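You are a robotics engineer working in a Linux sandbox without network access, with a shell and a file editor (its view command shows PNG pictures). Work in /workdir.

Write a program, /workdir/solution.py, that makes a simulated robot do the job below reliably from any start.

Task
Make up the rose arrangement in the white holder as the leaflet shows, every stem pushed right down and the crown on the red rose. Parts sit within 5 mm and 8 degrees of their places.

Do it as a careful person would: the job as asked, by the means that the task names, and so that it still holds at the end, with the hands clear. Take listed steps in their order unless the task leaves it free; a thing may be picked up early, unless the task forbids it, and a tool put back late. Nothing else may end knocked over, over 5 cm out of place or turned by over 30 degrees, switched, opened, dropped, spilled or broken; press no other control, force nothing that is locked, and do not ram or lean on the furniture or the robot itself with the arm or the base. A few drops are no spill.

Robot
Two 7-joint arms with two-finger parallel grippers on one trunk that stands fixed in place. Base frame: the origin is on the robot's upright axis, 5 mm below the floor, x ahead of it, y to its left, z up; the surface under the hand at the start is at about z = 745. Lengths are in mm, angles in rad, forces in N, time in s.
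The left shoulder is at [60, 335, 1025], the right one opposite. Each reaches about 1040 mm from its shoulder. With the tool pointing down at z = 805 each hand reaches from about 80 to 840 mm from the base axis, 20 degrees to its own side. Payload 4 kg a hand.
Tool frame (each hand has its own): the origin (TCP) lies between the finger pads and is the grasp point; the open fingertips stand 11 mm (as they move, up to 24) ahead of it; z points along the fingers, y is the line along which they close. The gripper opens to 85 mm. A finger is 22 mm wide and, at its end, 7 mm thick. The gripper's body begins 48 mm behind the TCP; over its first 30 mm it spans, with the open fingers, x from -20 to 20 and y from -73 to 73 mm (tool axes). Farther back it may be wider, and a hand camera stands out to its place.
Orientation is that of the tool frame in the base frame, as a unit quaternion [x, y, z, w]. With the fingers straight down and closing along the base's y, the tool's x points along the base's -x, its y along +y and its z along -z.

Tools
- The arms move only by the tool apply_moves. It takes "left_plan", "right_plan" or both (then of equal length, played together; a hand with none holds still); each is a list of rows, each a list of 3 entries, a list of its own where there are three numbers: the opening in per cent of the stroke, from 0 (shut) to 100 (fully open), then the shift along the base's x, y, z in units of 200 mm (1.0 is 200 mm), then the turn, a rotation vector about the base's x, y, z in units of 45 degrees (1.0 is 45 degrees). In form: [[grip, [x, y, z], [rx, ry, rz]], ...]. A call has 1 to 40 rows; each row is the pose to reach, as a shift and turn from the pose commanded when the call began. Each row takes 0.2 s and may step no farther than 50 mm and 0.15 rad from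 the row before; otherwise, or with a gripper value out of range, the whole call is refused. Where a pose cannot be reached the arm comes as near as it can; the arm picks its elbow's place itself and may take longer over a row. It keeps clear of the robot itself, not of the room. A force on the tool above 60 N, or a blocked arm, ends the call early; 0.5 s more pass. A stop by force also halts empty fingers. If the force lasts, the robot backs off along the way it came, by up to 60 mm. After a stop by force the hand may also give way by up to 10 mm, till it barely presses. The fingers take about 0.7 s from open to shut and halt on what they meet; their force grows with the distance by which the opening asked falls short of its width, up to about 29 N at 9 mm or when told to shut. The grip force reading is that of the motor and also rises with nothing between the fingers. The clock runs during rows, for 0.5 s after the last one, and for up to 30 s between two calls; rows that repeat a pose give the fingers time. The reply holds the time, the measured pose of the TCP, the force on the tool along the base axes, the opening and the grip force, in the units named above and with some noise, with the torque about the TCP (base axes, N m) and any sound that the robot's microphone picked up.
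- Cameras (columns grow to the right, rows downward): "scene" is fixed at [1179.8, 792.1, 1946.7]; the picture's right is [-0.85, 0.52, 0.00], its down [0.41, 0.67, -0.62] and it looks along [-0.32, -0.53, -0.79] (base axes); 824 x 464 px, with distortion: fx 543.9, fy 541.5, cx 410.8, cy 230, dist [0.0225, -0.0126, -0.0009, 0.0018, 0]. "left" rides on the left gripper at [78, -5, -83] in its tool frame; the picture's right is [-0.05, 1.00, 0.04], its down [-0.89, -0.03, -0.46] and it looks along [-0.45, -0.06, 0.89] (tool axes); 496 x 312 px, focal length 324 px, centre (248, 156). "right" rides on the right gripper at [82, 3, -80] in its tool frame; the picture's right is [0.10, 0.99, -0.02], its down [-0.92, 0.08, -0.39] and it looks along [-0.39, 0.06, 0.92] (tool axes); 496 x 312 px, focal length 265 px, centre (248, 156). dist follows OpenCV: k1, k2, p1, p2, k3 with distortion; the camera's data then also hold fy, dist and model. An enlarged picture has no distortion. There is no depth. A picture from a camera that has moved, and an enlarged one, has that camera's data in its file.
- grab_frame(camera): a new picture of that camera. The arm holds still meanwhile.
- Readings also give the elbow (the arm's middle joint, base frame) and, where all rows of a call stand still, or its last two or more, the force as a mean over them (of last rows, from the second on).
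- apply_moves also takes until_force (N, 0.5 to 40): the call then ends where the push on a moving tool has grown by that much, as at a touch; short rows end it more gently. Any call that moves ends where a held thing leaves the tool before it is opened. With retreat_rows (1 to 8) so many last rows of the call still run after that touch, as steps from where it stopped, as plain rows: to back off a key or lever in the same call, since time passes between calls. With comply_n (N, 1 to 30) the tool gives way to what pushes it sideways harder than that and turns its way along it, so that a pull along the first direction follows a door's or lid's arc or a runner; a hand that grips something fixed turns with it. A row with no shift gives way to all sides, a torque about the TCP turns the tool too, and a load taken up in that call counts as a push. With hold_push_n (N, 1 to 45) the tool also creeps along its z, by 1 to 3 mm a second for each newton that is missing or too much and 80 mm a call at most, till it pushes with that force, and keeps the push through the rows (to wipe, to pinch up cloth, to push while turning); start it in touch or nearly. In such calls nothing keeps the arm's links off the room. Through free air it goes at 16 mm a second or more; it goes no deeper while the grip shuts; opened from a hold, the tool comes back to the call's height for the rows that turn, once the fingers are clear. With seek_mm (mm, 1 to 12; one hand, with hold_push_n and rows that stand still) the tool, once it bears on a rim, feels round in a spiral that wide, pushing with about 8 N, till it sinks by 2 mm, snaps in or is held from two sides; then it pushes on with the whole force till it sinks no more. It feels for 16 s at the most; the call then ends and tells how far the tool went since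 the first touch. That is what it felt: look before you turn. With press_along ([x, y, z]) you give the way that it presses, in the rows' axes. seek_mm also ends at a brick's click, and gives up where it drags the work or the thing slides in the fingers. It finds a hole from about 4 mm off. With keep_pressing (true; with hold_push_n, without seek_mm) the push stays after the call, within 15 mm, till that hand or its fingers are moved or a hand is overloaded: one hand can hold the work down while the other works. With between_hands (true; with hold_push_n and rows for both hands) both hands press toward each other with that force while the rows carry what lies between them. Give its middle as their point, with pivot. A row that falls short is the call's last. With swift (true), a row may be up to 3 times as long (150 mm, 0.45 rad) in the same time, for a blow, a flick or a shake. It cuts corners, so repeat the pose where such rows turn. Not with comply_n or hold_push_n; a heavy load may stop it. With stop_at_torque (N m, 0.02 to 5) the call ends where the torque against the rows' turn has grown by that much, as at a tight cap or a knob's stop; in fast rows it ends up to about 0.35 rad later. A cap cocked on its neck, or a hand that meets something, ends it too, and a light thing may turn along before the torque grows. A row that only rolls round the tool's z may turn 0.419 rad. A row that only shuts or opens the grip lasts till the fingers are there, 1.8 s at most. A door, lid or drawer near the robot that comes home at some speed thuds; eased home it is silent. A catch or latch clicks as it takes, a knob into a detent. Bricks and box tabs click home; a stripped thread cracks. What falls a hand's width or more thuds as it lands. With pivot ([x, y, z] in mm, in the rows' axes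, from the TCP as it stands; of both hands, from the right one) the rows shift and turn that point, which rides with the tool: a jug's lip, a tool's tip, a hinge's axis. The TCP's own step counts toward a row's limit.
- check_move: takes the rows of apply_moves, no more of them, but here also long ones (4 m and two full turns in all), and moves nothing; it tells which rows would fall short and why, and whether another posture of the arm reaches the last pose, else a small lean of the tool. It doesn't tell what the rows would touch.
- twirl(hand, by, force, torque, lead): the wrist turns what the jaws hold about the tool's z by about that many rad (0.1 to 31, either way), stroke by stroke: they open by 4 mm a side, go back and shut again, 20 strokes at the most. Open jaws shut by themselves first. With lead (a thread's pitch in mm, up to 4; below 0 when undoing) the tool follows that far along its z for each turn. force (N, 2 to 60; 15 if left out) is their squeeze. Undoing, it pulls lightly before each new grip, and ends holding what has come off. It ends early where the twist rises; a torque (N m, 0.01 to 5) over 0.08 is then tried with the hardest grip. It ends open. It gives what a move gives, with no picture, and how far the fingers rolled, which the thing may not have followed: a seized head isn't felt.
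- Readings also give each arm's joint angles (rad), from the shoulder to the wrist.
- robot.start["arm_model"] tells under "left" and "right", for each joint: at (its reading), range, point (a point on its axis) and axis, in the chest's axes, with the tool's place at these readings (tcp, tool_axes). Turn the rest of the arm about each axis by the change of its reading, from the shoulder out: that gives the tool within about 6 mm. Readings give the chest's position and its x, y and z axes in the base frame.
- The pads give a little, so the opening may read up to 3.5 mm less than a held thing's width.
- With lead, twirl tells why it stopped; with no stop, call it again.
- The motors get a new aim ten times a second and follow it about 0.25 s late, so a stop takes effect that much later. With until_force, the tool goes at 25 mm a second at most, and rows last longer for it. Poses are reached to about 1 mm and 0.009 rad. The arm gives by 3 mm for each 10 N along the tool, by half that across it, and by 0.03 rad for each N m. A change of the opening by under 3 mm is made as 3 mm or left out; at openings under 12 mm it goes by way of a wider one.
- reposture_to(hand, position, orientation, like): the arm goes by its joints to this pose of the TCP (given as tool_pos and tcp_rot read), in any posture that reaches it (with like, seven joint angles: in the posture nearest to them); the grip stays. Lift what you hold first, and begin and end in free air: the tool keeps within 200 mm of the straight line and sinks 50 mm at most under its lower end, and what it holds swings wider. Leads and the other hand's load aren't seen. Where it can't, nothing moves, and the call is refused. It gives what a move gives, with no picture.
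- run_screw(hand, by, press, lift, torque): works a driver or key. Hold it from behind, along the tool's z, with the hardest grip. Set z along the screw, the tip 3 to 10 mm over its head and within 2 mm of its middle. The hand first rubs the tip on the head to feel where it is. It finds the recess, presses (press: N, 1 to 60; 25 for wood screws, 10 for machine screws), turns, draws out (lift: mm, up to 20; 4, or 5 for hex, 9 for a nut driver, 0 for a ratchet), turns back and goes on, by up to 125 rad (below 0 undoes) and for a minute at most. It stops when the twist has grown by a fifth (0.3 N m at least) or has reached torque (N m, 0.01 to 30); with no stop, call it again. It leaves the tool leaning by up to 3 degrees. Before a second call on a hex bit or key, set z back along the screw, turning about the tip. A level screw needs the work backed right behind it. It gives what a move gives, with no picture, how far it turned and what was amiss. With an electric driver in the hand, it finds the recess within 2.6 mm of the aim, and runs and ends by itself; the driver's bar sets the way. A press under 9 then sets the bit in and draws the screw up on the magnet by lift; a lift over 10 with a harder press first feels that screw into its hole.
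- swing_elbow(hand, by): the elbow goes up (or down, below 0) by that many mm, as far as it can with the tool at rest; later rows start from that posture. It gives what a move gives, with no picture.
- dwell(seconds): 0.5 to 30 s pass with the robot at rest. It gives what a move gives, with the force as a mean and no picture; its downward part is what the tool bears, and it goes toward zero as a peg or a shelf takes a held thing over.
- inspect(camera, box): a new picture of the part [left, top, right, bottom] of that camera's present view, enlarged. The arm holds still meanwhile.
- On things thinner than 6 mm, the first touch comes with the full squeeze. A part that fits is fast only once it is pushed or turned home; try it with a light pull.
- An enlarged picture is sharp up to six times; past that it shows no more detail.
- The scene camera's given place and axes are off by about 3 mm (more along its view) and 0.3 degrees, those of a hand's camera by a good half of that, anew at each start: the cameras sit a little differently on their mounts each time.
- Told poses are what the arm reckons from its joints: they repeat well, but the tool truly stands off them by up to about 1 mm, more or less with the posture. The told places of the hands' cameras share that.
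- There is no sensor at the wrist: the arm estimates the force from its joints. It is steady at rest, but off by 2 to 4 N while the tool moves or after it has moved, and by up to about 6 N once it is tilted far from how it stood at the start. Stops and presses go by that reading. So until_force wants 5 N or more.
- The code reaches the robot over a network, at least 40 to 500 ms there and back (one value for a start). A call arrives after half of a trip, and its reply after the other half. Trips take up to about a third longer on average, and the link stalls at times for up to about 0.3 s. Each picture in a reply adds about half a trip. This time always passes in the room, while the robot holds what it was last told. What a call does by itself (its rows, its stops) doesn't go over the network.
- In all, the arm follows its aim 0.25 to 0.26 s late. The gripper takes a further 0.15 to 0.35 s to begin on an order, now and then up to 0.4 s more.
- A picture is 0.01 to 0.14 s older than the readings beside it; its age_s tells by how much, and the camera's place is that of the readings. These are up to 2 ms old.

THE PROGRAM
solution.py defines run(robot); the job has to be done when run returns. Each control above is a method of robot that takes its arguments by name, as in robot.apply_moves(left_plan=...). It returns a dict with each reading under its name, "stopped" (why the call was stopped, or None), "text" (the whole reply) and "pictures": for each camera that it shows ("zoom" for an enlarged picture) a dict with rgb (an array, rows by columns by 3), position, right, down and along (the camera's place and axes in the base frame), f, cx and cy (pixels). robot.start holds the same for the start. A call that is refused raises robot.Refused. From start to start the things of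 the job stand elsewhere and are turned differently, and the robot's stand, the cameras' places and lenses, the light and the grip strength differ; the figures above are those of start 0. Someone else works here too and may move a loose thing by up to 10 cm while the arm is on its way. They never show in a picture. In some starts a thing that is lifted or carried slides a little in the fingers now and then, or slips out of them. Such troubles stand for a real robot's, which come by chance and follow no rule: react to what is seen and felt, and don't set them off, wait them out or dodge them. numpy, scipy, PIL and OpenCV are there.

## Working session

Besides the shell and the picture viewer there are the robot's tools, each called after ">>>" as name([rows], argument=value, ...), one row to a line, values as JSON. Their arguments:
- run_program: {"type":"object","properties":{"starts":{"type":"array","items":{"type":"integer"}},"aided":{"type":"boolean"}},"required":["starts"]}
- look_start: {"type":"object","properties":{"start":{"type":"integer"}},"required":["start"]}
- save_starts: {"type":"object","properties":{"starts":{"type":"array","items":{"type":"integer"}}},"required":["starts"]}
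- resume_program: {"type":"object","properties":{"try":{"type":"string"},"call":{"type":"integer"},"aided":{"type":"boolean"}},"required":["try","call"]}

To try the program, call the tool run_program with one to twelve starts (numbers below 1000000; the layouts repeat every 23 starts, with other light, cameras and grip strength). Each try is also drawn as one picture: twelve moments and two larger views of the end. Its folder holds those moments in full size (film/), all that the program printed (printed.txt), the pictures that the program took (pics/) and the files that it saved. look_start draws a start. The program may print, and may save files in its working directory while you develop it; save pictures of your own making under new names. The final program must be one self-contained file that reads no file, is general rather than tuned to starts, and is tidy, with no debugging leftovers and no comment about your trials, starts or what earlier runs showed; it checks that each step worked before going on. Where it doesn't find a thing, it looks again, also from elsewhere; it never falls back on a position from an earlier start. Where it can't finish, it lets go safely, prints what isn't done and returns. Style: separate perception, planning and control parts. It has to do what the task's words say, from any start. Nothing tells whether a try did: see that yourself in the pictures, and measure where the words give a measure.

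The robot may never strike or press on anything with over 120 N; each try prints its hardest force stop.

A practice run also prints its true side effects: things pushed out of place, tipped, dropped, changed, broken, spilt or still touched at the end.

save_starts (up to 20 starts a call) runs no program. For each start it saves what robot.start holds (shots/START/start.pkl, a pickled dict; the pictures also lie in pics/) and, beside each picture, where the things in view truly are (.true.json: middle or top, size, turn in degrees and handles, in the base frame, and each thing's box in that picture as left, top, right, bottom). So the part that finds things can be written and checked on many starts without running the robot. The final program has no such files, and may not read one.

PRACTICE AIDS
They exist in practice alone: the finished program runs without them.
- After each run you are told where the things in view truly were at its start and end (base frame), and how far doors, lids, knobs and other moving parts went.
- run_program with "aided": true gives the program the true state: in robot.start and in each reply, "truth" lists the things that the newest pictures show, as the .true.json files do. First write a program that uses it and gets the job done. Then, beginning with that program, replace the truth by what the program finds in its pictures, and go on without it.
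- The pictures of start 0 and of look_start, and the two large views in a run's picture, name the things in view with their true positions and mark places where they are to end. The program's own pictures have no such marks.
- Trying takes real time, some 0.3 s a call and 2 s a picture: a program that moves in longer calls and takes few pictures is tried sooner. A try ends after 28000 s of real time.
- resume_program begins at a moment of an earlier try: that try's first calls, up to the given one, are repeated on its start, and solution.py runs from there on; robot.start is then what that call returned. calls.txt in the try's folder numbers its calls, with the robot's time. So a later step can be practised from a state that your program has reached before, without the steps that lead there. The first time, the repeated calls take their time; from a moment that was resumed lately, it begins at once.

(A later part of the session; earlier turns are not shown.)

>>> run_program(starts=[207,209,211,214,216,217,219,222,224,225,227,228])

```text
start 207: the program ran to its end; ended at 1526 s after 830 calls; force stops 0; side effects: none; picture: runs/044_start207/film.png
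truly, at the start (base frame, mm): flower holder middle [701.0, 57.0, 795.0], turned -56.0 degrees; pleated frill middle [858.0, 329.0, 778.0], turned -150.0 degrees; cream stem rose middle [396.0, -123.0, 767.0], turned 24.0 degrees; cream stem rose middle [417.0, -297.0, 767.0], turned -133.0 degrees; cream stem rose middle [667.0, -28.0, 783.0], turned 180.0 degrees; cream stem rose middle [581.0, -195.0, 795.0], turned 162.0 degrees; cream stem rose middle [651.0, -195.0, 795.0], turned -63.0 degrees; cream stem rose middle [619.0, -256.0, 795.0], turned -6.0 degrees; red stem rose middle [548.0, -258.0, 808.0], turned -111.0 degrees; butterfly pick middle [720.0, -192.0, 818.0], turned -118.0 degrees; butterfly pick middle [688.0, -253.0, 818.0], turned -118.0 degrees; butterfly pick middle [656.0, -313.0, 818.0], turned -118.0 degrees; little crown middle [727.0, 223.0, 756.0], turned -138.0 degrees; stem block middle [599.0, -206.0, 764.0], turned -118.0 degrees
truly, at the end (base frame, mm): flower holder middle [701.0, 56.0, 795.0], turned -56.0 degrees; pleated frill middle [701.0, 56.0, 849.0], turned -168.0 degrees; cream stem rose middle [677.0, 9.0, 846.0], turned 166.0 degrees; cream stem rose middle [754.0, 58.0, 846.0], turned -133.0 degrees; cream stem rose middle [724.0, 102.0, 846.0], turned 148.0 degrees; cream stem rose middle [730.0, 12.0, 846.0], turned 164.0 degrees; cream stem rose middle [650.0, 52.0, 846.0], turned -1.0 degrees; cream stem rose middle [672.0, 98.0, 846.0], turned 96.0 degrees; red stem rose middle [703.0, 55.0, 859.0], turned -78.0 degrees; butterfly pick middle [754.0, 92.0, 869.0], turned -57.0 degrees; butterfly pick middle [643.0, 84.0, 869.0], turned -116.0 degrees; butterfly pick middle [706.0, -11.0, 869.0], turned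 -177.0 degrees; little crown middle [704.0, 55.0, 913.0], turned -132.0 degrees
Setback: the cream rose isn't seen where it was.
Setback: the cream rose isn't seen where it was.
The arrangement is complete.

start 209: the program ran to its end; ended at 902 s after 556 calls; force stops 0; side effects: none; picture: runs/044_start209/film.png
truly, at the start (base frame, mm): flower holder middle [652.0, 287.0, 794.0], turned 123.0 degrees; pleated frill middle [812.0, 531.0, 778.0], turned -151.0 degrees; cream stem rose middle [464.0, 159.0, 767.0], turned 112.0 degrees; cream stem rose middle [329.0, 38.0, 767.0], turned 88.0 degrees; cream stem rose middle [564.0, 1.0, 794.0], turned -170.0 degrees; cream stem rose middle [537.0, -59.0, 794.0], turned 173.0 degrees; cream stem rose middle [603.0, -54.0, 794.0], turned -85.0 degrees; cream stem rose middle [578.0, -118.0, 794.0], turned -12.0 degrees; red stem rose middle [509.0, -124.0, 806.0], turned -106.0 degrees; butterfly pick middle [670.0, -42.0, 817.0], turned -114.0 degrees; butterfly pick middle [642.0, -103.0, 817.0], turned -114.0 degrees; butterfly pick middle [615.0, -164.0, 817.0], turned -114.0 degrees; little crown middle [514.0, 356.0, 755.0], turned -62.0 degrees; stem block middle [556.0, -69.0, 764.0], turned -114.0 degrees
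truly, at the end (base frame, mm): flower holder middle [652.0, 287.0, 794.0], turned 123.0 degrees; pleated frill middle [653.0, 288.0, 847.0], turned 179.0 degrees; cream stem rose middle [600.0, 283.0, 844.0], turned -11.0 degrees; cream stem rose middle [628.0, 242.0, 844.0], turned 160.0 degrees; cream stem rose middle [703.0, 289.0, 844.0], turned -122.0 degrees; cream stem rose middle [626.0, 330.0, 844.0], turned -151.0 degrees; cream stem rose middle [682.0, 243.0, 844.0], turned -68.0 degrees; cream stem rose middle [675.0, 333.0, 844.0], turned -56.0 degrees; red stem rose middle [653.0, 289.0, 856.0], turned -156.0 degrees; butterfly pick middle [708.0, 257.0, 867.0], turned 64.0 degrees; butterfly pick middle [599.0, 253.0, 867.0], turned -59.0 degrees; butterfly pick middle [649.0, 350.0, 867.0], turned 3.0 degrees; little crown middle [653.0, 290.0, 909.0], turned -57.0 degrees
The arrangement is complete.

start 211: the program ran to its end; ended at 917 s after 539 calls; force stops 0; side effects: none; picture: runs/044_start211/film.png
truly, at the start (base frame, mm): flower holder middle [418.0, 486.0, 786.0], turned 127.0 degrees; pleated frill middle [466.0, 734.0, 769.0], turned 101.0 degrees; cream stem rose middle [250.0, 394.0, 759.0], turned -5.0 degrees; cream stem rose middle [238.0, 137.0, 759.0], turned -50.0 degrees; cream stem rose middle [396.0, 295.0, 759.0], turned -100.0 degrees; cream stem rose middle [384.0, 154.0, 786.0], turned -148.0 degrees; cream stem rose middle [451.0, 183.0, 786.0], turned -42.0 degrees; cream stem rose middle [439.0, 114.0, 786.0], turned 32.0 degrees; red stem rose middle [378.0, 84.0, 798.0], turned -89.0 degrees; butterfly pick middle [506.0, 209.0, 808.0], turned -97.0 degrees; butterfly pick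 middle [498.0, 142.0, 808.0], turned -97.0 degrees; butterfly pick middle [491.0, 75.0, 808.0], turned -97.0 degrees; little crown middle [274.0, 645.0, 747.0], turned -133.0 degrees; stem block middle [406.0, 153.0, 755.0], turned -97.0 degrees; rose arrangement leaflet middle [751.0, 542.0, 876.0], turned -95.0 degrees
truly, at the end (base frame, mm): flower holder middle [418.0, 486.0, 786.0], turned 127.0 degrees; pleated frill middle [419.0, 485.0, 839.0], turned 111.0 degrees; cream stem rose middle [470.0, 493.0, 837.0], turned -148.0 degrees; cream stem rose middle [387.0, 528.0, 837.0], turned -145.0 degrees; cream stem rose middle [450.0, 443.0, 837.0], turned 143.0 degrees; cream stem rose middle [439.0, 535.0, 837.0], turned -88.0 degrees; cream stem rose middle [367.0, 481.0, 837.0], turned 62.0 degrees; cream stem rose middle [398.0, 437.0, 837.0], turned 75.0 degrees; red stem rose middle [420.0, 485.0, 849.0], turned -38.0 degrees; butterfly pick middle [411.0, 551.0, 859.0], turned 6.0 degrees; butterfly pick middle [477.0, 460.0, 859.0], turned -113.0 degrees; butterfly pick middle [366.0, 448.0, 859.0], turned -55.0 degrees; little crown middle [421.0, 485.0, 902.0], turned -129.0 degrees
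Setback: the butterfly has slipped out of the left hand.
The arrangement is complete.

start 214: the program ran to its end; ended at 1053 s after 636 calls; force stops 0; side effects: none; picture: runs/044_start214/film.png
truly, at the start (base frame, mm): flower holder middle [684.0, 145.0, 789.0], turned -18.0 degrees; pleated frill middle [862.0, 364.0, 771.0], turned -144.0 degrees; cream stem rose middle [614.0, 2.0, 769.0], turned 169.0 degrees; cream stem rose middle [348.0, -49.0, 760.0], turned 25.0 degrees; cream stem rose middle [802.0, -24.0, 753.0], turned 42.0 degrees; cream stem rose middle [530.0, -94.0, 789.0], turned -153.0 degrees; cream stem rose middle [605.0, -111.0, 789.0], turned -78.0 degrees; cream stem rose middle [555.0, -164.0, 789.0], turned -29.0 degrees; red stem rose middle [452.0, -161.0, 776.0], turned -92.0 degrees; butterfly pick middle [669.0, -131.0, 813.0], turned -133.0 degrees; butterfly pick middle [621.0, -183.0, 813.0], turned -133.0 degrees; butterfly pick middle [572.0, -235.0, 813.0], turned -133.0 degrees; little crown middle [577.0, 300.0, 748.0], turned -33.0 degrees; stem block middle [548.0, -109.0, 757.0], turned -133.0 degrees
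truly, at the end (base frame, mm): flower holder middle [682.0, 145.0, 789.0], turned -18.0 degrees; pleated frill middle [682.0, 145.0, 845.0], turned -156.0 degrees; cream stem rose middle [736.0, 128.0, 842.0], turned 66.0 degrees; cream stem rose middle [725.0, 183.0, 842.0], turned 153.0 degrees; cream stem rose middle [643.0, 108.0, 842.0], turned -71.0 degrees; cream stem rose middle [671.0, 199.0, 842.0], turned -99.0 degrees; cream stem rose middle [695.0, 91.0, 842.0], turned -14.0 degrees; cream stem rose middle [630.0, 163.0, 842.0], turned 155.0 degrees; red stem rose middle [680.0, 145.0, 855.0], turned -52.0 degrees; butterfly pick middle [703.0, 209.0, 866.0], turned 160.0 degrees; butterfly pick middle [616.0, 132.0, 866.0], turned -79.0 degrees; butterfly pick middle [727.0, 95.0, 866.0], turned -137.0 degrees; little crown middle [679.0, 144.0, 911.0], turned 88.0 degrees
The arrangement is complete.

start 216: the program ran to its end; ended at 1122 s after 647 calls; force stops 0; side effects: none; picture: runs/044_start216/film.png
truly, at the start (base frame, mm): flower holder middle [712.0, 61.0, 787.0], turned -115.0 degrees; pleated frill middle [906.0, 256.0, 770.0], turned -153.0 degrees; cream stem rose middle [465.0, -75.0, 778.0], turned -48.0 degrees; cream stem rose middle [412.0, -183.0, 787.0], turned 96.0 degrees; cream stem rose middle [588.0, -84.0, 758.0], turned 109.0 degrees; cream stem rose middle [482.0, -198.0, 787.0], turned 179.0 degrees; cream stem rose middle [661.0, -130.0, 758.0], turned 41.0 degrees; cream stem rose middle [511.0, -267.0, 787.0], turned 0.0 degrees; red stem rose middle [438.0, -257.0, 800.0], turned -123.0 degrees; butterfly pick middle [627.0, -225.0, 811.0], turned -131.0 degrees; butterfly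 pick middle [581.0, -279.0, 811.0], turned -131.0 degrees; butterfly pick middle [536.0, -332.0, 811.0], turned -131.0 degrees; little crown middle [727.0, 292.0, 746.0], turned -101.0 degrees; stem block middle [502.0, -214.0, 755.0], turned -131.0 degrees
truly, at the end (base frame, mm): flower holder middle [712.0, 61.0, 787.0], turned -115.0 degrees; pleated frill middle [712.0, 60.0, 843.0], turned -169.0 degrees; cream stem rose middle [689.0, 10.0, 840.0], turned -29.0 degrees; cream stem rose middle [656.0, 56.0, 840.0], turned 142.0 degrees; cream stem rose middle [767.0, 64.0, 840.0], turned -34.0 degrees; cream stem rose middle [681.0, 107.0, 840.0], turned -146.0 degrees; cream stem rose middle [742.0, 16.0, 840.0], turned 99.0 degrees; cream stem rose middle [734.0, 110.0, 840.0], turned 46.0 degrees; red stem rose middle [709.0, 61.0, 853.0], turned -51.0 degrees; butterfly pick middle [707.0, 129.0, 863.0], turned -175.0 degrees; butterfly pick middle [772.0, 32.0, 863.0], turned -116.0 degrees; butterfly pick middle [656.0, 22.0, 863.0], turned -55.0 degrees; little crown middle [708.0, 60.0, 908.0], turned 49.0 degrees
The arrangement is complete.

start 217: the program ran to its end; ended at 1426 s after 748 calls; force stops 0; side effects: none; picture: runs/044_start217/film.png
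truly, at the start (base frame, mm): flower holder middle [548.0, 424.0, 790.0], turned 18.0 degrees; pleated frill middle [653.0, 684.0, 773.0], turned -33.0 degrees; cream stem rose middle [381.0, 213.0, 791.0], turned 79.0 degrees; cream stem rose middle [324.0, 29.0, 762.0], turned 72.0 degrees; cream stem rose middle [454.0, 238.0, 791.0], turned 173.0 degrees; cream stem rose middle [441.0, 162.0, 791.0], turned -103.0 degrees; cream stem rose middle [510.0, 187.0, 791.0], turned -46.0 degrees; cream stem rose middle [519.0, -6.0, 762.0], turned 71.0 degrees; red stem rose middle [460.0, 55.0, 800.0], turned -46.0 degrees; butterfly pick middle [575.0, 217.0, 815.0], turned -100.0 degrees; butterfly pick middle [562.0, 146.0, 815.0], turned -101.0 degrees; butterfly pick middle [549.0, 77.0, 815.0], turned -101.0 degrees; little crown middle [349.0, 397.0, 749.0], turned -162.0 degrees; stem block middle [464.0, 160.0, 758.0], turned -101.0 degrees
truly, at the end (base frame, mm): flower holder middle [568.0, 351.0, 790.0], turned 19.0 degrees; pleated frill middle [567.0, 350.0, 847.0], turned -31.0 degrees; cream stem rose middle [517.0, 334.0, 844.0], turned 88.0 degrees; cream stem rose middle [580.0, 407.0, 844.0], turned -165.0 degrees; cream stem rose middle [525.0, 388.0, 844.0], turned 139.0 degrees; cream stem rose middle [619.0, 369.0, 844.0], turned -104.0 degrees; cream stem rose middle [611.0, 315.0, 844.0], turned -37.0 degrees; cream stem rose middle [558.0, 296.0, 844.0], turned 84.0 degrees; red stem rose middle [569.0, 354.0, 856.0], turned -172.0 degrees; butterfly pick middle [523.0, 299.0, 867.0], turned -44.0 degrees; butterfly pick middle [635.0, 339.0, 867.0], turned -100.0 degrees; butterfly pick middle [547.0, 416.0, 867.0], turned -161.0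 degrees; little crown middle [569.0, 354.0, 913.0], turned -86.0 degrees
Setback: the holder isn't where it was.
Setback: the butterfly has slipped out of the left hand.
The arrangement is complete.

start 219: the program ran to its end; ended at 1071 s after 590 calls; force stops 0; side effects: none; picture: runs/044_start219/film.png
truly, at the start (base frame, mm): flower holder middle [552.0, 478.0, 788.0], turned 92.0 degrees; pleated frill middle [652.0, 712.0, 772.0], turned -149.0 degrees; cream stem rose middle [375.0, 373.0, 755.0], turned -108.0 degrees; cream stem rose middle [315.0, 190.0, 761.0], turned -178.0 degrees; cream stem rose middle [502.0, 361.0, 760.0], turned -101.0 degrees; cream stem rose middle [488.0, 198.0, 789.0], turned -134.0 degrees; cream stem rose middle [554.0, 229.0, 789.0], turned -40.0 degrees; cream stem rose middle [570.0, 97.0, 780.0], turned 92.0 degrees; red stem rose middle [385.0, 69.0, 761.0], turned 66.0 degrees; butterfly pick middle [613.0, 251.0, 812.0], turned -95.0 degrees; butterfly pick middle [601.0, 189.0, 811.0], turned -95.0 degrees; butterfly pick middle [606.0, 127.0, 812.0], turned -94.0 degrees; little crown middle [435.0, 631.0, 749.0], turned -27.0 degrees; stem block middle [510.0, 197.0, 758.0], turned -95.0 degrees
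truly, at the end (base frame, mm): flower holder middle [551.0, 478.0, 788.0], turned 92.0 degrees; pleated frill middle [552.0, 478.0, 842.0], turned -139.0 degrees; cream stem rose middle [504.0, 503.0, 839.0], turned 49.0 degrees; cream stem rose middle [595.0, 507.0, 839.0], turned 154.0 degrees; cream stem rose middle [549.0, 531.0, 839.0], turned -30.0 degrees; cream stem rose middle [554.0, 425.0, 839.0], turned -98.0 degrees; cream stem rose middle [508.0, 452.0, 839.0], turned -42.0 degrees; cream stem rose middle [599.0, 453.0, 839.0], turned 127.0 degrees; red stem rose middle [550.0, 479.0, 852.0], turned 60.0 degrees; butterfly pick middle [486.0, 475.0, 862.0], turned -88.0 degrees; butterfly pick middle [587.0, 424.0, 862.0], turned -147.0 degrees; butterfly pick middle [581.0, 536.0, 862.0], turned -28.0 degrees; little crown middle [549.0, 478.0, 905.0], turned -58.0 degrees
The arrangement is complete.

start 222: the program ran to its end; ended at 1066 s after 575 calls; force stops 0; side effects: none; picture: runs/044_start222/film.png
truly, at the start (base frame, mm): flower holder middle [693.0, -167.0, 795.0], turned 134.0 degrees; pleated frill middle [911.0, 117.0, 778.0], turned 163.0 degrees; cream stem rose middle [445.0, -187.0, 795.0], turned 43.0 degrees; cream stem rose middle [352.0, -174.0, 767.0], turned 148.0 degrees; cream stem rose middle [519.0, -210.0, 795.0], turned 137.0 degrees; cream stem rose middle [465.0, -263.0, 795.0], turned 153.0 degrees; cream stem rose middle [532.0, -284.0, 795.0], turned -82.0 degrees; cream stem rose middle [481.0, -332.0, 795.0], turned -35.0 degrees; red stem rose middle [400.0, -413.0, 767.0], turned 44.0 degrees; butterfly pick middle [596.0, -309.0, 819.0], turned -137.0 degrees; butterfly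 pick middle [544.0, -356.0, 819.0], turned -137.0 degrees; butterfly pick middle [491.0, -404.0, 819.0], turned -137.0 degrees; little crown middle [549.0, 5.0, 754.0], turned -108.0 degrees; stem block middle [479.0, -278.0, 763.0], turned -137.0 degrees; rose arrangement leaflet middle [832.0, -446.0, 869.0], turned -118.0 degrees
truly, at the end (base frame, mm): flower holder middle [694.0, -166.0, 795.0], turned 134.0 degrees; pleated frill middle [693.0, -166.0, 851.0], turned 131.0 degrees; cream stem rose middle [641.0, -178.0, 848.0], turned -16.0 degrees; cream stem rose middle [654.0, -126.0, 848.0], turned 99.0 degrees; cream stem rose middle [709.0, -114.0, 848.0], turned 118.0 degrees; cream stem rose middle [732.0, -205.0, 848.0], turned 173.0 degrees; cream stem rose middle [747.0, -151.0, 848.0], turned -50.0 degrees; cream stem rose middle [680.0, -217.0, 848.0], turned -14.0 degrees; red stem rose middle [696.0, -166.0, 861.0], turned -10.0 degrees; butterfly pick middle [677.0, -98.0, 872.0], turned 13.0 degrees; butterfly pick middle [758.0, -183.0, 872.0], turned -106.0 degrees; butterfly pick middle [646.0, -213.0, 872.0], turned -48.0 degrees; little crown middle [697.0, -167.0, 917.0], turned 14.0 degrees
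Setback: the red rose isn't seen where it was.
The arrangement is complete.

start 224: the program ran to its end; ended at 1325 s after 632 calls; force stops 0; side effects: none; picture: runs/044_start224/film.png
truly, at the start (base frame, mm): flower holder middle [725.0, 221.0, 783.0], turned -136.0 degrees; pleated frill middle [862.0, 460.0, 766.0], turned -173.0 degrees; cream stem rose middle [536.0, 36.0, 774.0], turned 24.0 degrees; cream stem rose middle [491.0, -16.0, 774.0], turned 78.0 degrees; cream stem rose middle [619.0, 108.0, 754.0], turned -125.0 degrees; cream stem rose middle [581.0, -60.0, 784.0], turned -170.0 degrees; cream stem rose middle [839.0, 58.0, 748.0], turned 169.0 degrees; cream stem rose middle [606.0, -129.0, 784.0], turned -29.0 degrees; red stem rose middle [491.0, -196.0, 754.0], turned 57.0 degrees; butterfly pick middle [721.0, -91.0, 808.0], turned -131.0 degrees; butterfly pick middle [674.0, -146.0, 808.0], turned -131.0 degrees; butterfly pick middle [628.0, -200.0, 808.0], turned -131.0 degrees; little crown middle [580.0, 244.0, 742.0], turned 15.0 degrees; stem block middle [601.0, -74.0, 751.0], turned -131.0 degrees
truly, at the end (base frame, mm): flower holder middle [725.0, 223.0, 783.0], turned -136.0 degrees; pleated frill middle [726.0, 225.0, 840.0], turned 176.0 degrees; cream stem rose middle [737.0, 170.0, 837.0], turned 55.0 degrees; cream stem rose middle [777.0, 207.0, 837.0], turned 97.0 degrees; cream stem rose middle [684.0, 183.0, 837.0], turned 100.0 degrees; cream stem rose middle [765.0, 262.0, 837.0], turned -136.0 degrees; cream stem rose middle [670.0, 239.0, 837.0], turned -9.0 degrees; cream stem rose middle [712.0, 276.0, 837.0], turned 47.0 degrees; red stem rose middle [724.0,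 226.0, 850.0], turned -94.0 degrees; butterfly pick middle [745.0, 289.0, 861.0], turned -16.0 degrees; butterfly pick middle [659.0, 207.0, 861.0], turned -77.0 degrees; butterfly pick middle [772.0, 175.0, 861.0], turned -133.0 degrees; little crown middle [723.0, 226.0, 907.0], turned -76.0 degrees
The arrangement is complete.

start 225: the program ran to its end; ended at 954 s after 582 calls; force stops 0; side effects: none; picture: runs/044_start225/film.png
truly, at the start (base frame, mm): flower holder middle [675.0, -97.0, 795.0], turned 156.0 degrees; pleated frill middle [877.0, 139.0, 777.0], turned 112.0 degrees; cream stem rose middle [408.0, -107.0, 766.0], turned -31.0 degrees; cream stem rose middle [325.0, -181.0, 766.0], turned 153.0 degrees; cream stem rose middle [517.0, -188.0, 795.0], turned 140.0 degrees; cream stem rose middle [466.0, -244.0, 795.0], turned -173.0 degrees; cream stem rose middle [542.0, -262.0, 795.0], turned -79.0 degrees; cream stem rose middle [403.0, -384.0, 766.0], turned -17.0 degrees; red stem rose middle [305.0, -289.0, 766.0], turned 45.0 degrees; butterfly pick middle [612.0, -272.0, 820.0], turned -134.0 degrees; butterfly pick middle [561.0, -331.0, 819.0], turned -134.0 degrees; butterfly pick middle [512.0, -382.0, 819.0], turned -134.0 degrees; little crown middle [578.0, 48.0, 753.0], turned 48.0 degrees; stem block middle [485.0, -259.0, 762.0], turned -134.0 degrees
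truly, at the end (base frame, mm): flower holder middle [675.0, -96.0, 795.0], turned 157.0 degrees; pleated frill middle [675.0, -95.0, 852.0], turned 92.0 degrees; cream stem rose middle [726.0, -119.0, 849.0], turned 125.0 degrees; cream stem rose middle [720.0, -64.0, 849.0], turned 169.0 degrees; cream stem rose middle [670.0, -40.0, 849.0], turned -169.0 degrees; cream stem rose middle [629.0, -129.0, 849.0], turned -133.0 degrees; cream stem rose middle [681.0, -151.0, 849.0], turned -48.0 degrees; cream stem rose middle [623.0, -73.0, 849.0], turned 75.0 degrees; red stem rose middle [677.0, -98.0, 862.0], turned 61.0 degrees; butterfly pick middle [647.0, -159.0, 873.0], turned -24.0 degrees; butterfly pick middle [634.0, -41.0, 873.0], turned 37.0 degrees; butterfly pick middle [744.0, -88.0, 873.0], turned -82.0 degrees; little crown middle [678.0, -98.0, 919.0], turned 141.0 degrees
The arrangement is complete.

start 227: the program ran to its end; ended at 1212 s after 716 calls; force stops 0; side effects: none; picture: runs/044_start227/film.png
truly, at the start (base frame, mm): flower holder middle [650.0, 92.0, 782.0], turned 47.0 degrees; pleated frill middle [833.0, 394.0, 765.0], turned 126.0 degrees; cream stem rose middle [481.0, 102.0, 754.0], turned 153.0 degrees; cream stem rose middle [365.0, -55.0, 754.0], turned -38.0 degrees; cream stem rose middle [559.0, -33.0, 783.0], turned 115.0 degrees; cream stem rose middle [523.0, -93.0, 783.0], turned -159.0 degrees; cream stem rose middle [596.0, -96.0, 783.0], turned -49.0 degrees; cream stem rose middle [562.0, -156.0, 783.0], turned -19.0 degrees; red stem rose middle [418.0, -204.0, 754.0], turned 35.0 degrees; butterfly pick middle [667.0, -97.0, 806.0], turned -120.0 degrees; butterfly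 pick middle [632.0, -157.0, 806.0], turned -120.0 degrees; butterfly pick middle [597.0, -218.0, 806.0], turned -120.0 degrees; little crown middle [756.0, 264.0, 742.0], turned -41.0 degrees; stem block middle [544.0, -106.0, 750.0], turned -120.0 degrees
truly, at the end (base frame, mm): flower holder middle [650.0, 92.0, 782.0], turned 47.0 degrees; pleated frill middle [650.0, 92.0, 838.0], turned 88.0 degrees; cream stem rose middle [597.0, 106.0, 835.0], turned -9.0 degrees; cream stem rose middle [635.0, 143.0, 835.0], turned 145.0 degrees; cream stem rose middle [665.0, 38.0, 835.0], turned 132.0 degrees; cream stem rose middle [614.0, 52.0, 835.0], turned -128.0 degrees; cream stem rose middle [703.0, 79.0, 835.0], turned -10.0 degrees; cream stem rose middle [687.0, 133.0, 835.0], turned 31.0 degrees; red stem rose middle [648.0, 93.0, 847.0], turned 91.0 degrees; butterfly pick middle [634.0, 27.0, 858.0], turned 168.0 degrees; butterfly pick middle [602.0, 138.0, 858.0], turned -133.0 degrees; butterfly pick middle [715.0, 108.0, 858.0], turned -73.0 degrees; little crown middle [647.0, 93.0, 903.0], turned 152.0 degrees
The arrangement is complete.

start 228: the program ran to its end; ended at 1108 s after 609 calls; force stops 0; side effects: none; picture: runs/044_start228/film.png
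truly, at the start (base frame, mm): flower holder middle [740.0, -83.0, 792.0], turned -149.0 degrees; pleated frill middle [935.0, 133.0, 775.0], turned 38.0 degrees; cream stem rose middle [615.0, -78.0, 763.0], turned -145.0 degrees; cream stem rose middle [436.0, -130.0, 757.0], turned -18.0 degrees; cream stem rose middle [635.0, -163.0, 763.0], turned 39.0 degrees; cream stem rose middle [527.0, -214.0, 793.0], turned 155.0 degrees; cream stem rose middle [589.0, -254.0, 793.0], turned -122.0 degrees; cream stem rose middle [525.0, -290.0, 793.0], turned -64.0 degrees; red stem rose middle [459.0, -248.0, 805.0], turned -144.0 degrees; butterfly pick middle [642.0, -297.0, 817.0], turned -152.0 degrees; butterfly pick middle [582.0, -323.0, 816.0], turned -152.0 degrees; butterfly pick middle [516.0, -363.0, 817.0], turned -152.0 degrees; little crown middle [581.0, 83.0, 751.0], turned 1.0 degrees; stem block middle [537.0, -237.0, 760.0], turned -152.0 degrees
truly, at the end (base frame, mm): flower holder middle [741.0, -81.0, 792.0], turned -149.0 degrees; pleated frill middle [741.0, -80.0, 849.0], turned 17.0 degrees; cream stem rose middle [740.0, -137.0, 846.0], turned 124.0 degrees; cream stem rose middle [788.0, -54.0, 846.0], turned -125.0 degrees; cream stem rose middle [739.0, -27.0, 846.0], turned 87.0 degrees; cream stem rose middle [693.0, -56.0, 846.0], turned -5.0 degrees; cream stem rose middle [694.0, -108.0, 846.0], turned -108.0 degrees; cream stem rose middle [790.0, -109.0, 846.0], turned -12.0 degrees; red stem rose middle [743.0, -80.0, 859.0], turned -167.0 degrees; butterfly pick middle [776.0, -140.0, 870.0], turned -149.0 degrees; butterfly pick middle [774.0, -22.0, 870.0], turned 150.0 degrees; butterfly pick middle [670.0, -82.0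, 870.0], turned 90.0 degrees; little crown middle [744.0, -80.0, 915.0], turned 76.0 degrees
The arrangement is complete.
```

```bash
cd /workdir && cat m.py | cut -c1-260 && python3 m.py <<'EOF' | cut -c1-200 | head -14
207|701 56 795 -56|701 56 849|846 677 9 754 58 724 102 730 12 650 52 672 98|703 55 859|869 754 92 -57 643 84 -116 706 -11 -177|704 55 913
209|652 287 794 123|653 288 847|844 600 283 628 242 703 289 626 330 682 243 675 333|653 289 856|867 708 257 64 599 253 -59 649 350 3|653 290 909
211|418 486 786 127|419 485 839|837 470 493 387 528 450 443 439 535 367 481 398 437|420 485 849|859 411 551 6 477 460 -113 366 448 -55|421 485 902
214|682 145 789 -18|682 145 845|842 736 128 725 183 643 108 671 199 695 91 630 163|680 145 855|866 703 209 160 616 132 -79 727 95 -137|679 144 911
216|712 61 787 -115|712 60 843|840 689 10 656 56 767 64 681 107 742 16 734 110|709 61 853|863 707 129 -175 772 32 -116 656 22 -55|708 60 908
217|568 351 790 19|567 350 847|844 517 334 580 407 525 388 619 369 611 315 558 296|569 354 856|867 523 299 -44 635 339 -100 547 416 -161|569 354 913
219|551 478 788 92|552 478 842|839 504 503 595 507 549 531 554 425 508 452 599 453|550 479 852|862 486 475 -88 587 424 -147 581 536 -28|549 478 905
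222|694 -166 795 134|693 -166 851|848 641 -178 654 -126 709 -114 732 -205 747 -151 680 -217|696 -166 861|872 677 -98 13 758 -183 -106 646 -213 -48|697 -167 917
224|725 223 783 -136|726 225 840|837 737 170 777 207 684 183 765 262 670 239 712 276|724 226 850|861 745 289 -16 659 207 -77 772 175 -133|723 226 907
225|675 -96 795 157|675 -95 852|849 726 -119 720 -64 670 -40 629 -129 681 -151 623 -73|677 -98 862|873 647 -159 -24 634 -41 37 744 -88 -82|678 -98 919
227|650 92 782 47|650 92 838|835 597 106 635 143 665 38 614 52 703 79 687 133|648 93 847|858 634 27 168 602 138 -133 715 108 -73|647 93 903
228|741 -81 792 -149|741 -80 849|846 740 -137 788 -54 739 -27 693 -56 694 -108 790 -109|743 -80 859|870 776 -140 -149 774 -22 150 670 -82 90|744 -80 915
EOF
ls runs/044_start207/film | head -20; grep -h -i "force\|hardest" runs/044_*/printed.txt | head -3; cmp solution.py solution_044.py
```

```text
"""offsets from printed end positions: start | holder x y z yaw | frill xyz | cream z, 6 xy | red xyz | butterfly z, 3 x y yaw | crown xyz"""
import sys,numpy as np
for l in sys.stdin:
    n,h,f,c,r,b,k=[np.array(x.split(),float) for x in l.split('|')]
    s=(k[2]-h[2]+b[0]-h[2]+r[2]-h[2])/(118.05+74.55+64.15); y=np.radians(h[3]); hd=lambda a:np.c_[np.cos(a),np.sin(a)]
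    d=lambda p,R,A,z:np.hypot(np.linalg.norm(p[:2]-h[:2]-s*R*hd(y+np.radians(A)),axis=1),p[2]-h[2]-s*z)
    B=b[1:].reshape(3,3); A=np.array([90,210,330]); D=[d(np.r_[p[:2],b[0]],65.3,A,74.55) for p in B]
    print(int(n[0]),'frill %.1f'%d(f,0,[0],54.5)[0],'cream %.1f'%max(d(np.r_[p,c[0]],53,range(0,360,60),51.85).min() for p in c[1:].reshape(6,2)),'red %.1f'%d(r,0,[0],64.15)[0],
      'but',*['%.1f/%d'%(e.min(),(p[2]-h[3]-A[e.argmin()])%180-90) for e,p in zip(D,B)],'crown %.1f'%d(k,0,[0],118.05)[0])
207 frill 0.3 cream 2.0 red 2.2 but 1.1/-1 0.8/0 2.1/-1 crown 3.2
209 frill 1.4 cream 2.2 red 2.3 but 1.4/1 0.8/-2 0.7/0 crown 3.2
211 frill 1.5 cream 1.6 red 2.2 but 1.6/-1 1.0/0 1.0/-2 crown 3.2
214 frill 0.3 cream 2.8 red 2.0 but 0.2/-2 1.0/-1 0.1/1 crown 3.2
216 frill 1.0 cream 2.0 red 3.0 but 1.6/0 1.0/-1 1.4/0 crown 4.1
217 frill 1.5 cream 2.6 red 3.2 but 1.1/-3 1.1/1 1.5/0 crown 3.2
219 frill 1.0 cream 2.6 red 1.4 but 0.8/0 1.9/1 0.9/0 crown 2.0
222 frill 1.0 cream 2.2 red 2.0 but 2.7/-1 1.8/0 0.5/-2 crown 3.2
224 frill 2.2 cream 1.8 red 3.2 but 1.2/0 0.7/-1 1.3/3 crown 3.6
225 frill 1.0 cream 2.0 red 2.8 but 1.3/-1 0.4/0 1.2/1 crown 3.6
227 frill 0.4 cream 2.4 red 2.3 but 1.0/1 0.9/0 3.7/0 crown 3.2
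228 frill 1.0 cream 2.1 red 2.2 but 0.6/0 0.6/-1 2.9/-1 crown 3.2
00_0s.png
01_47s.png
02_111s.png
03_183s.png
04_256s.png
05_357s.png
06_548s.png
07_760s.png
08_950s.png
09_1114s.png
10_1375s.png
11_1526s.png
```

View /workdir/runs/044_start217/film.png

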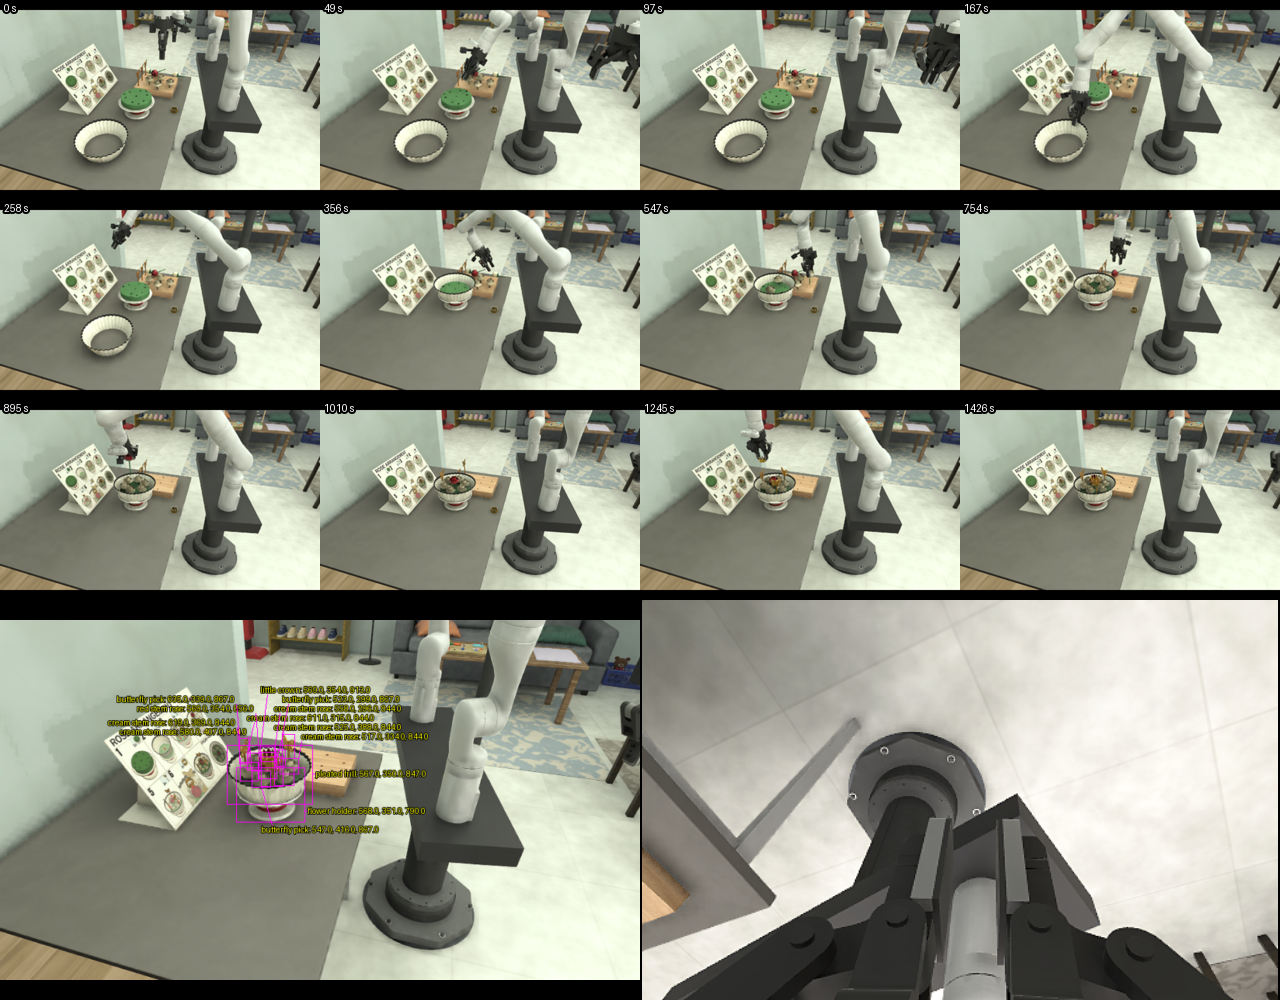

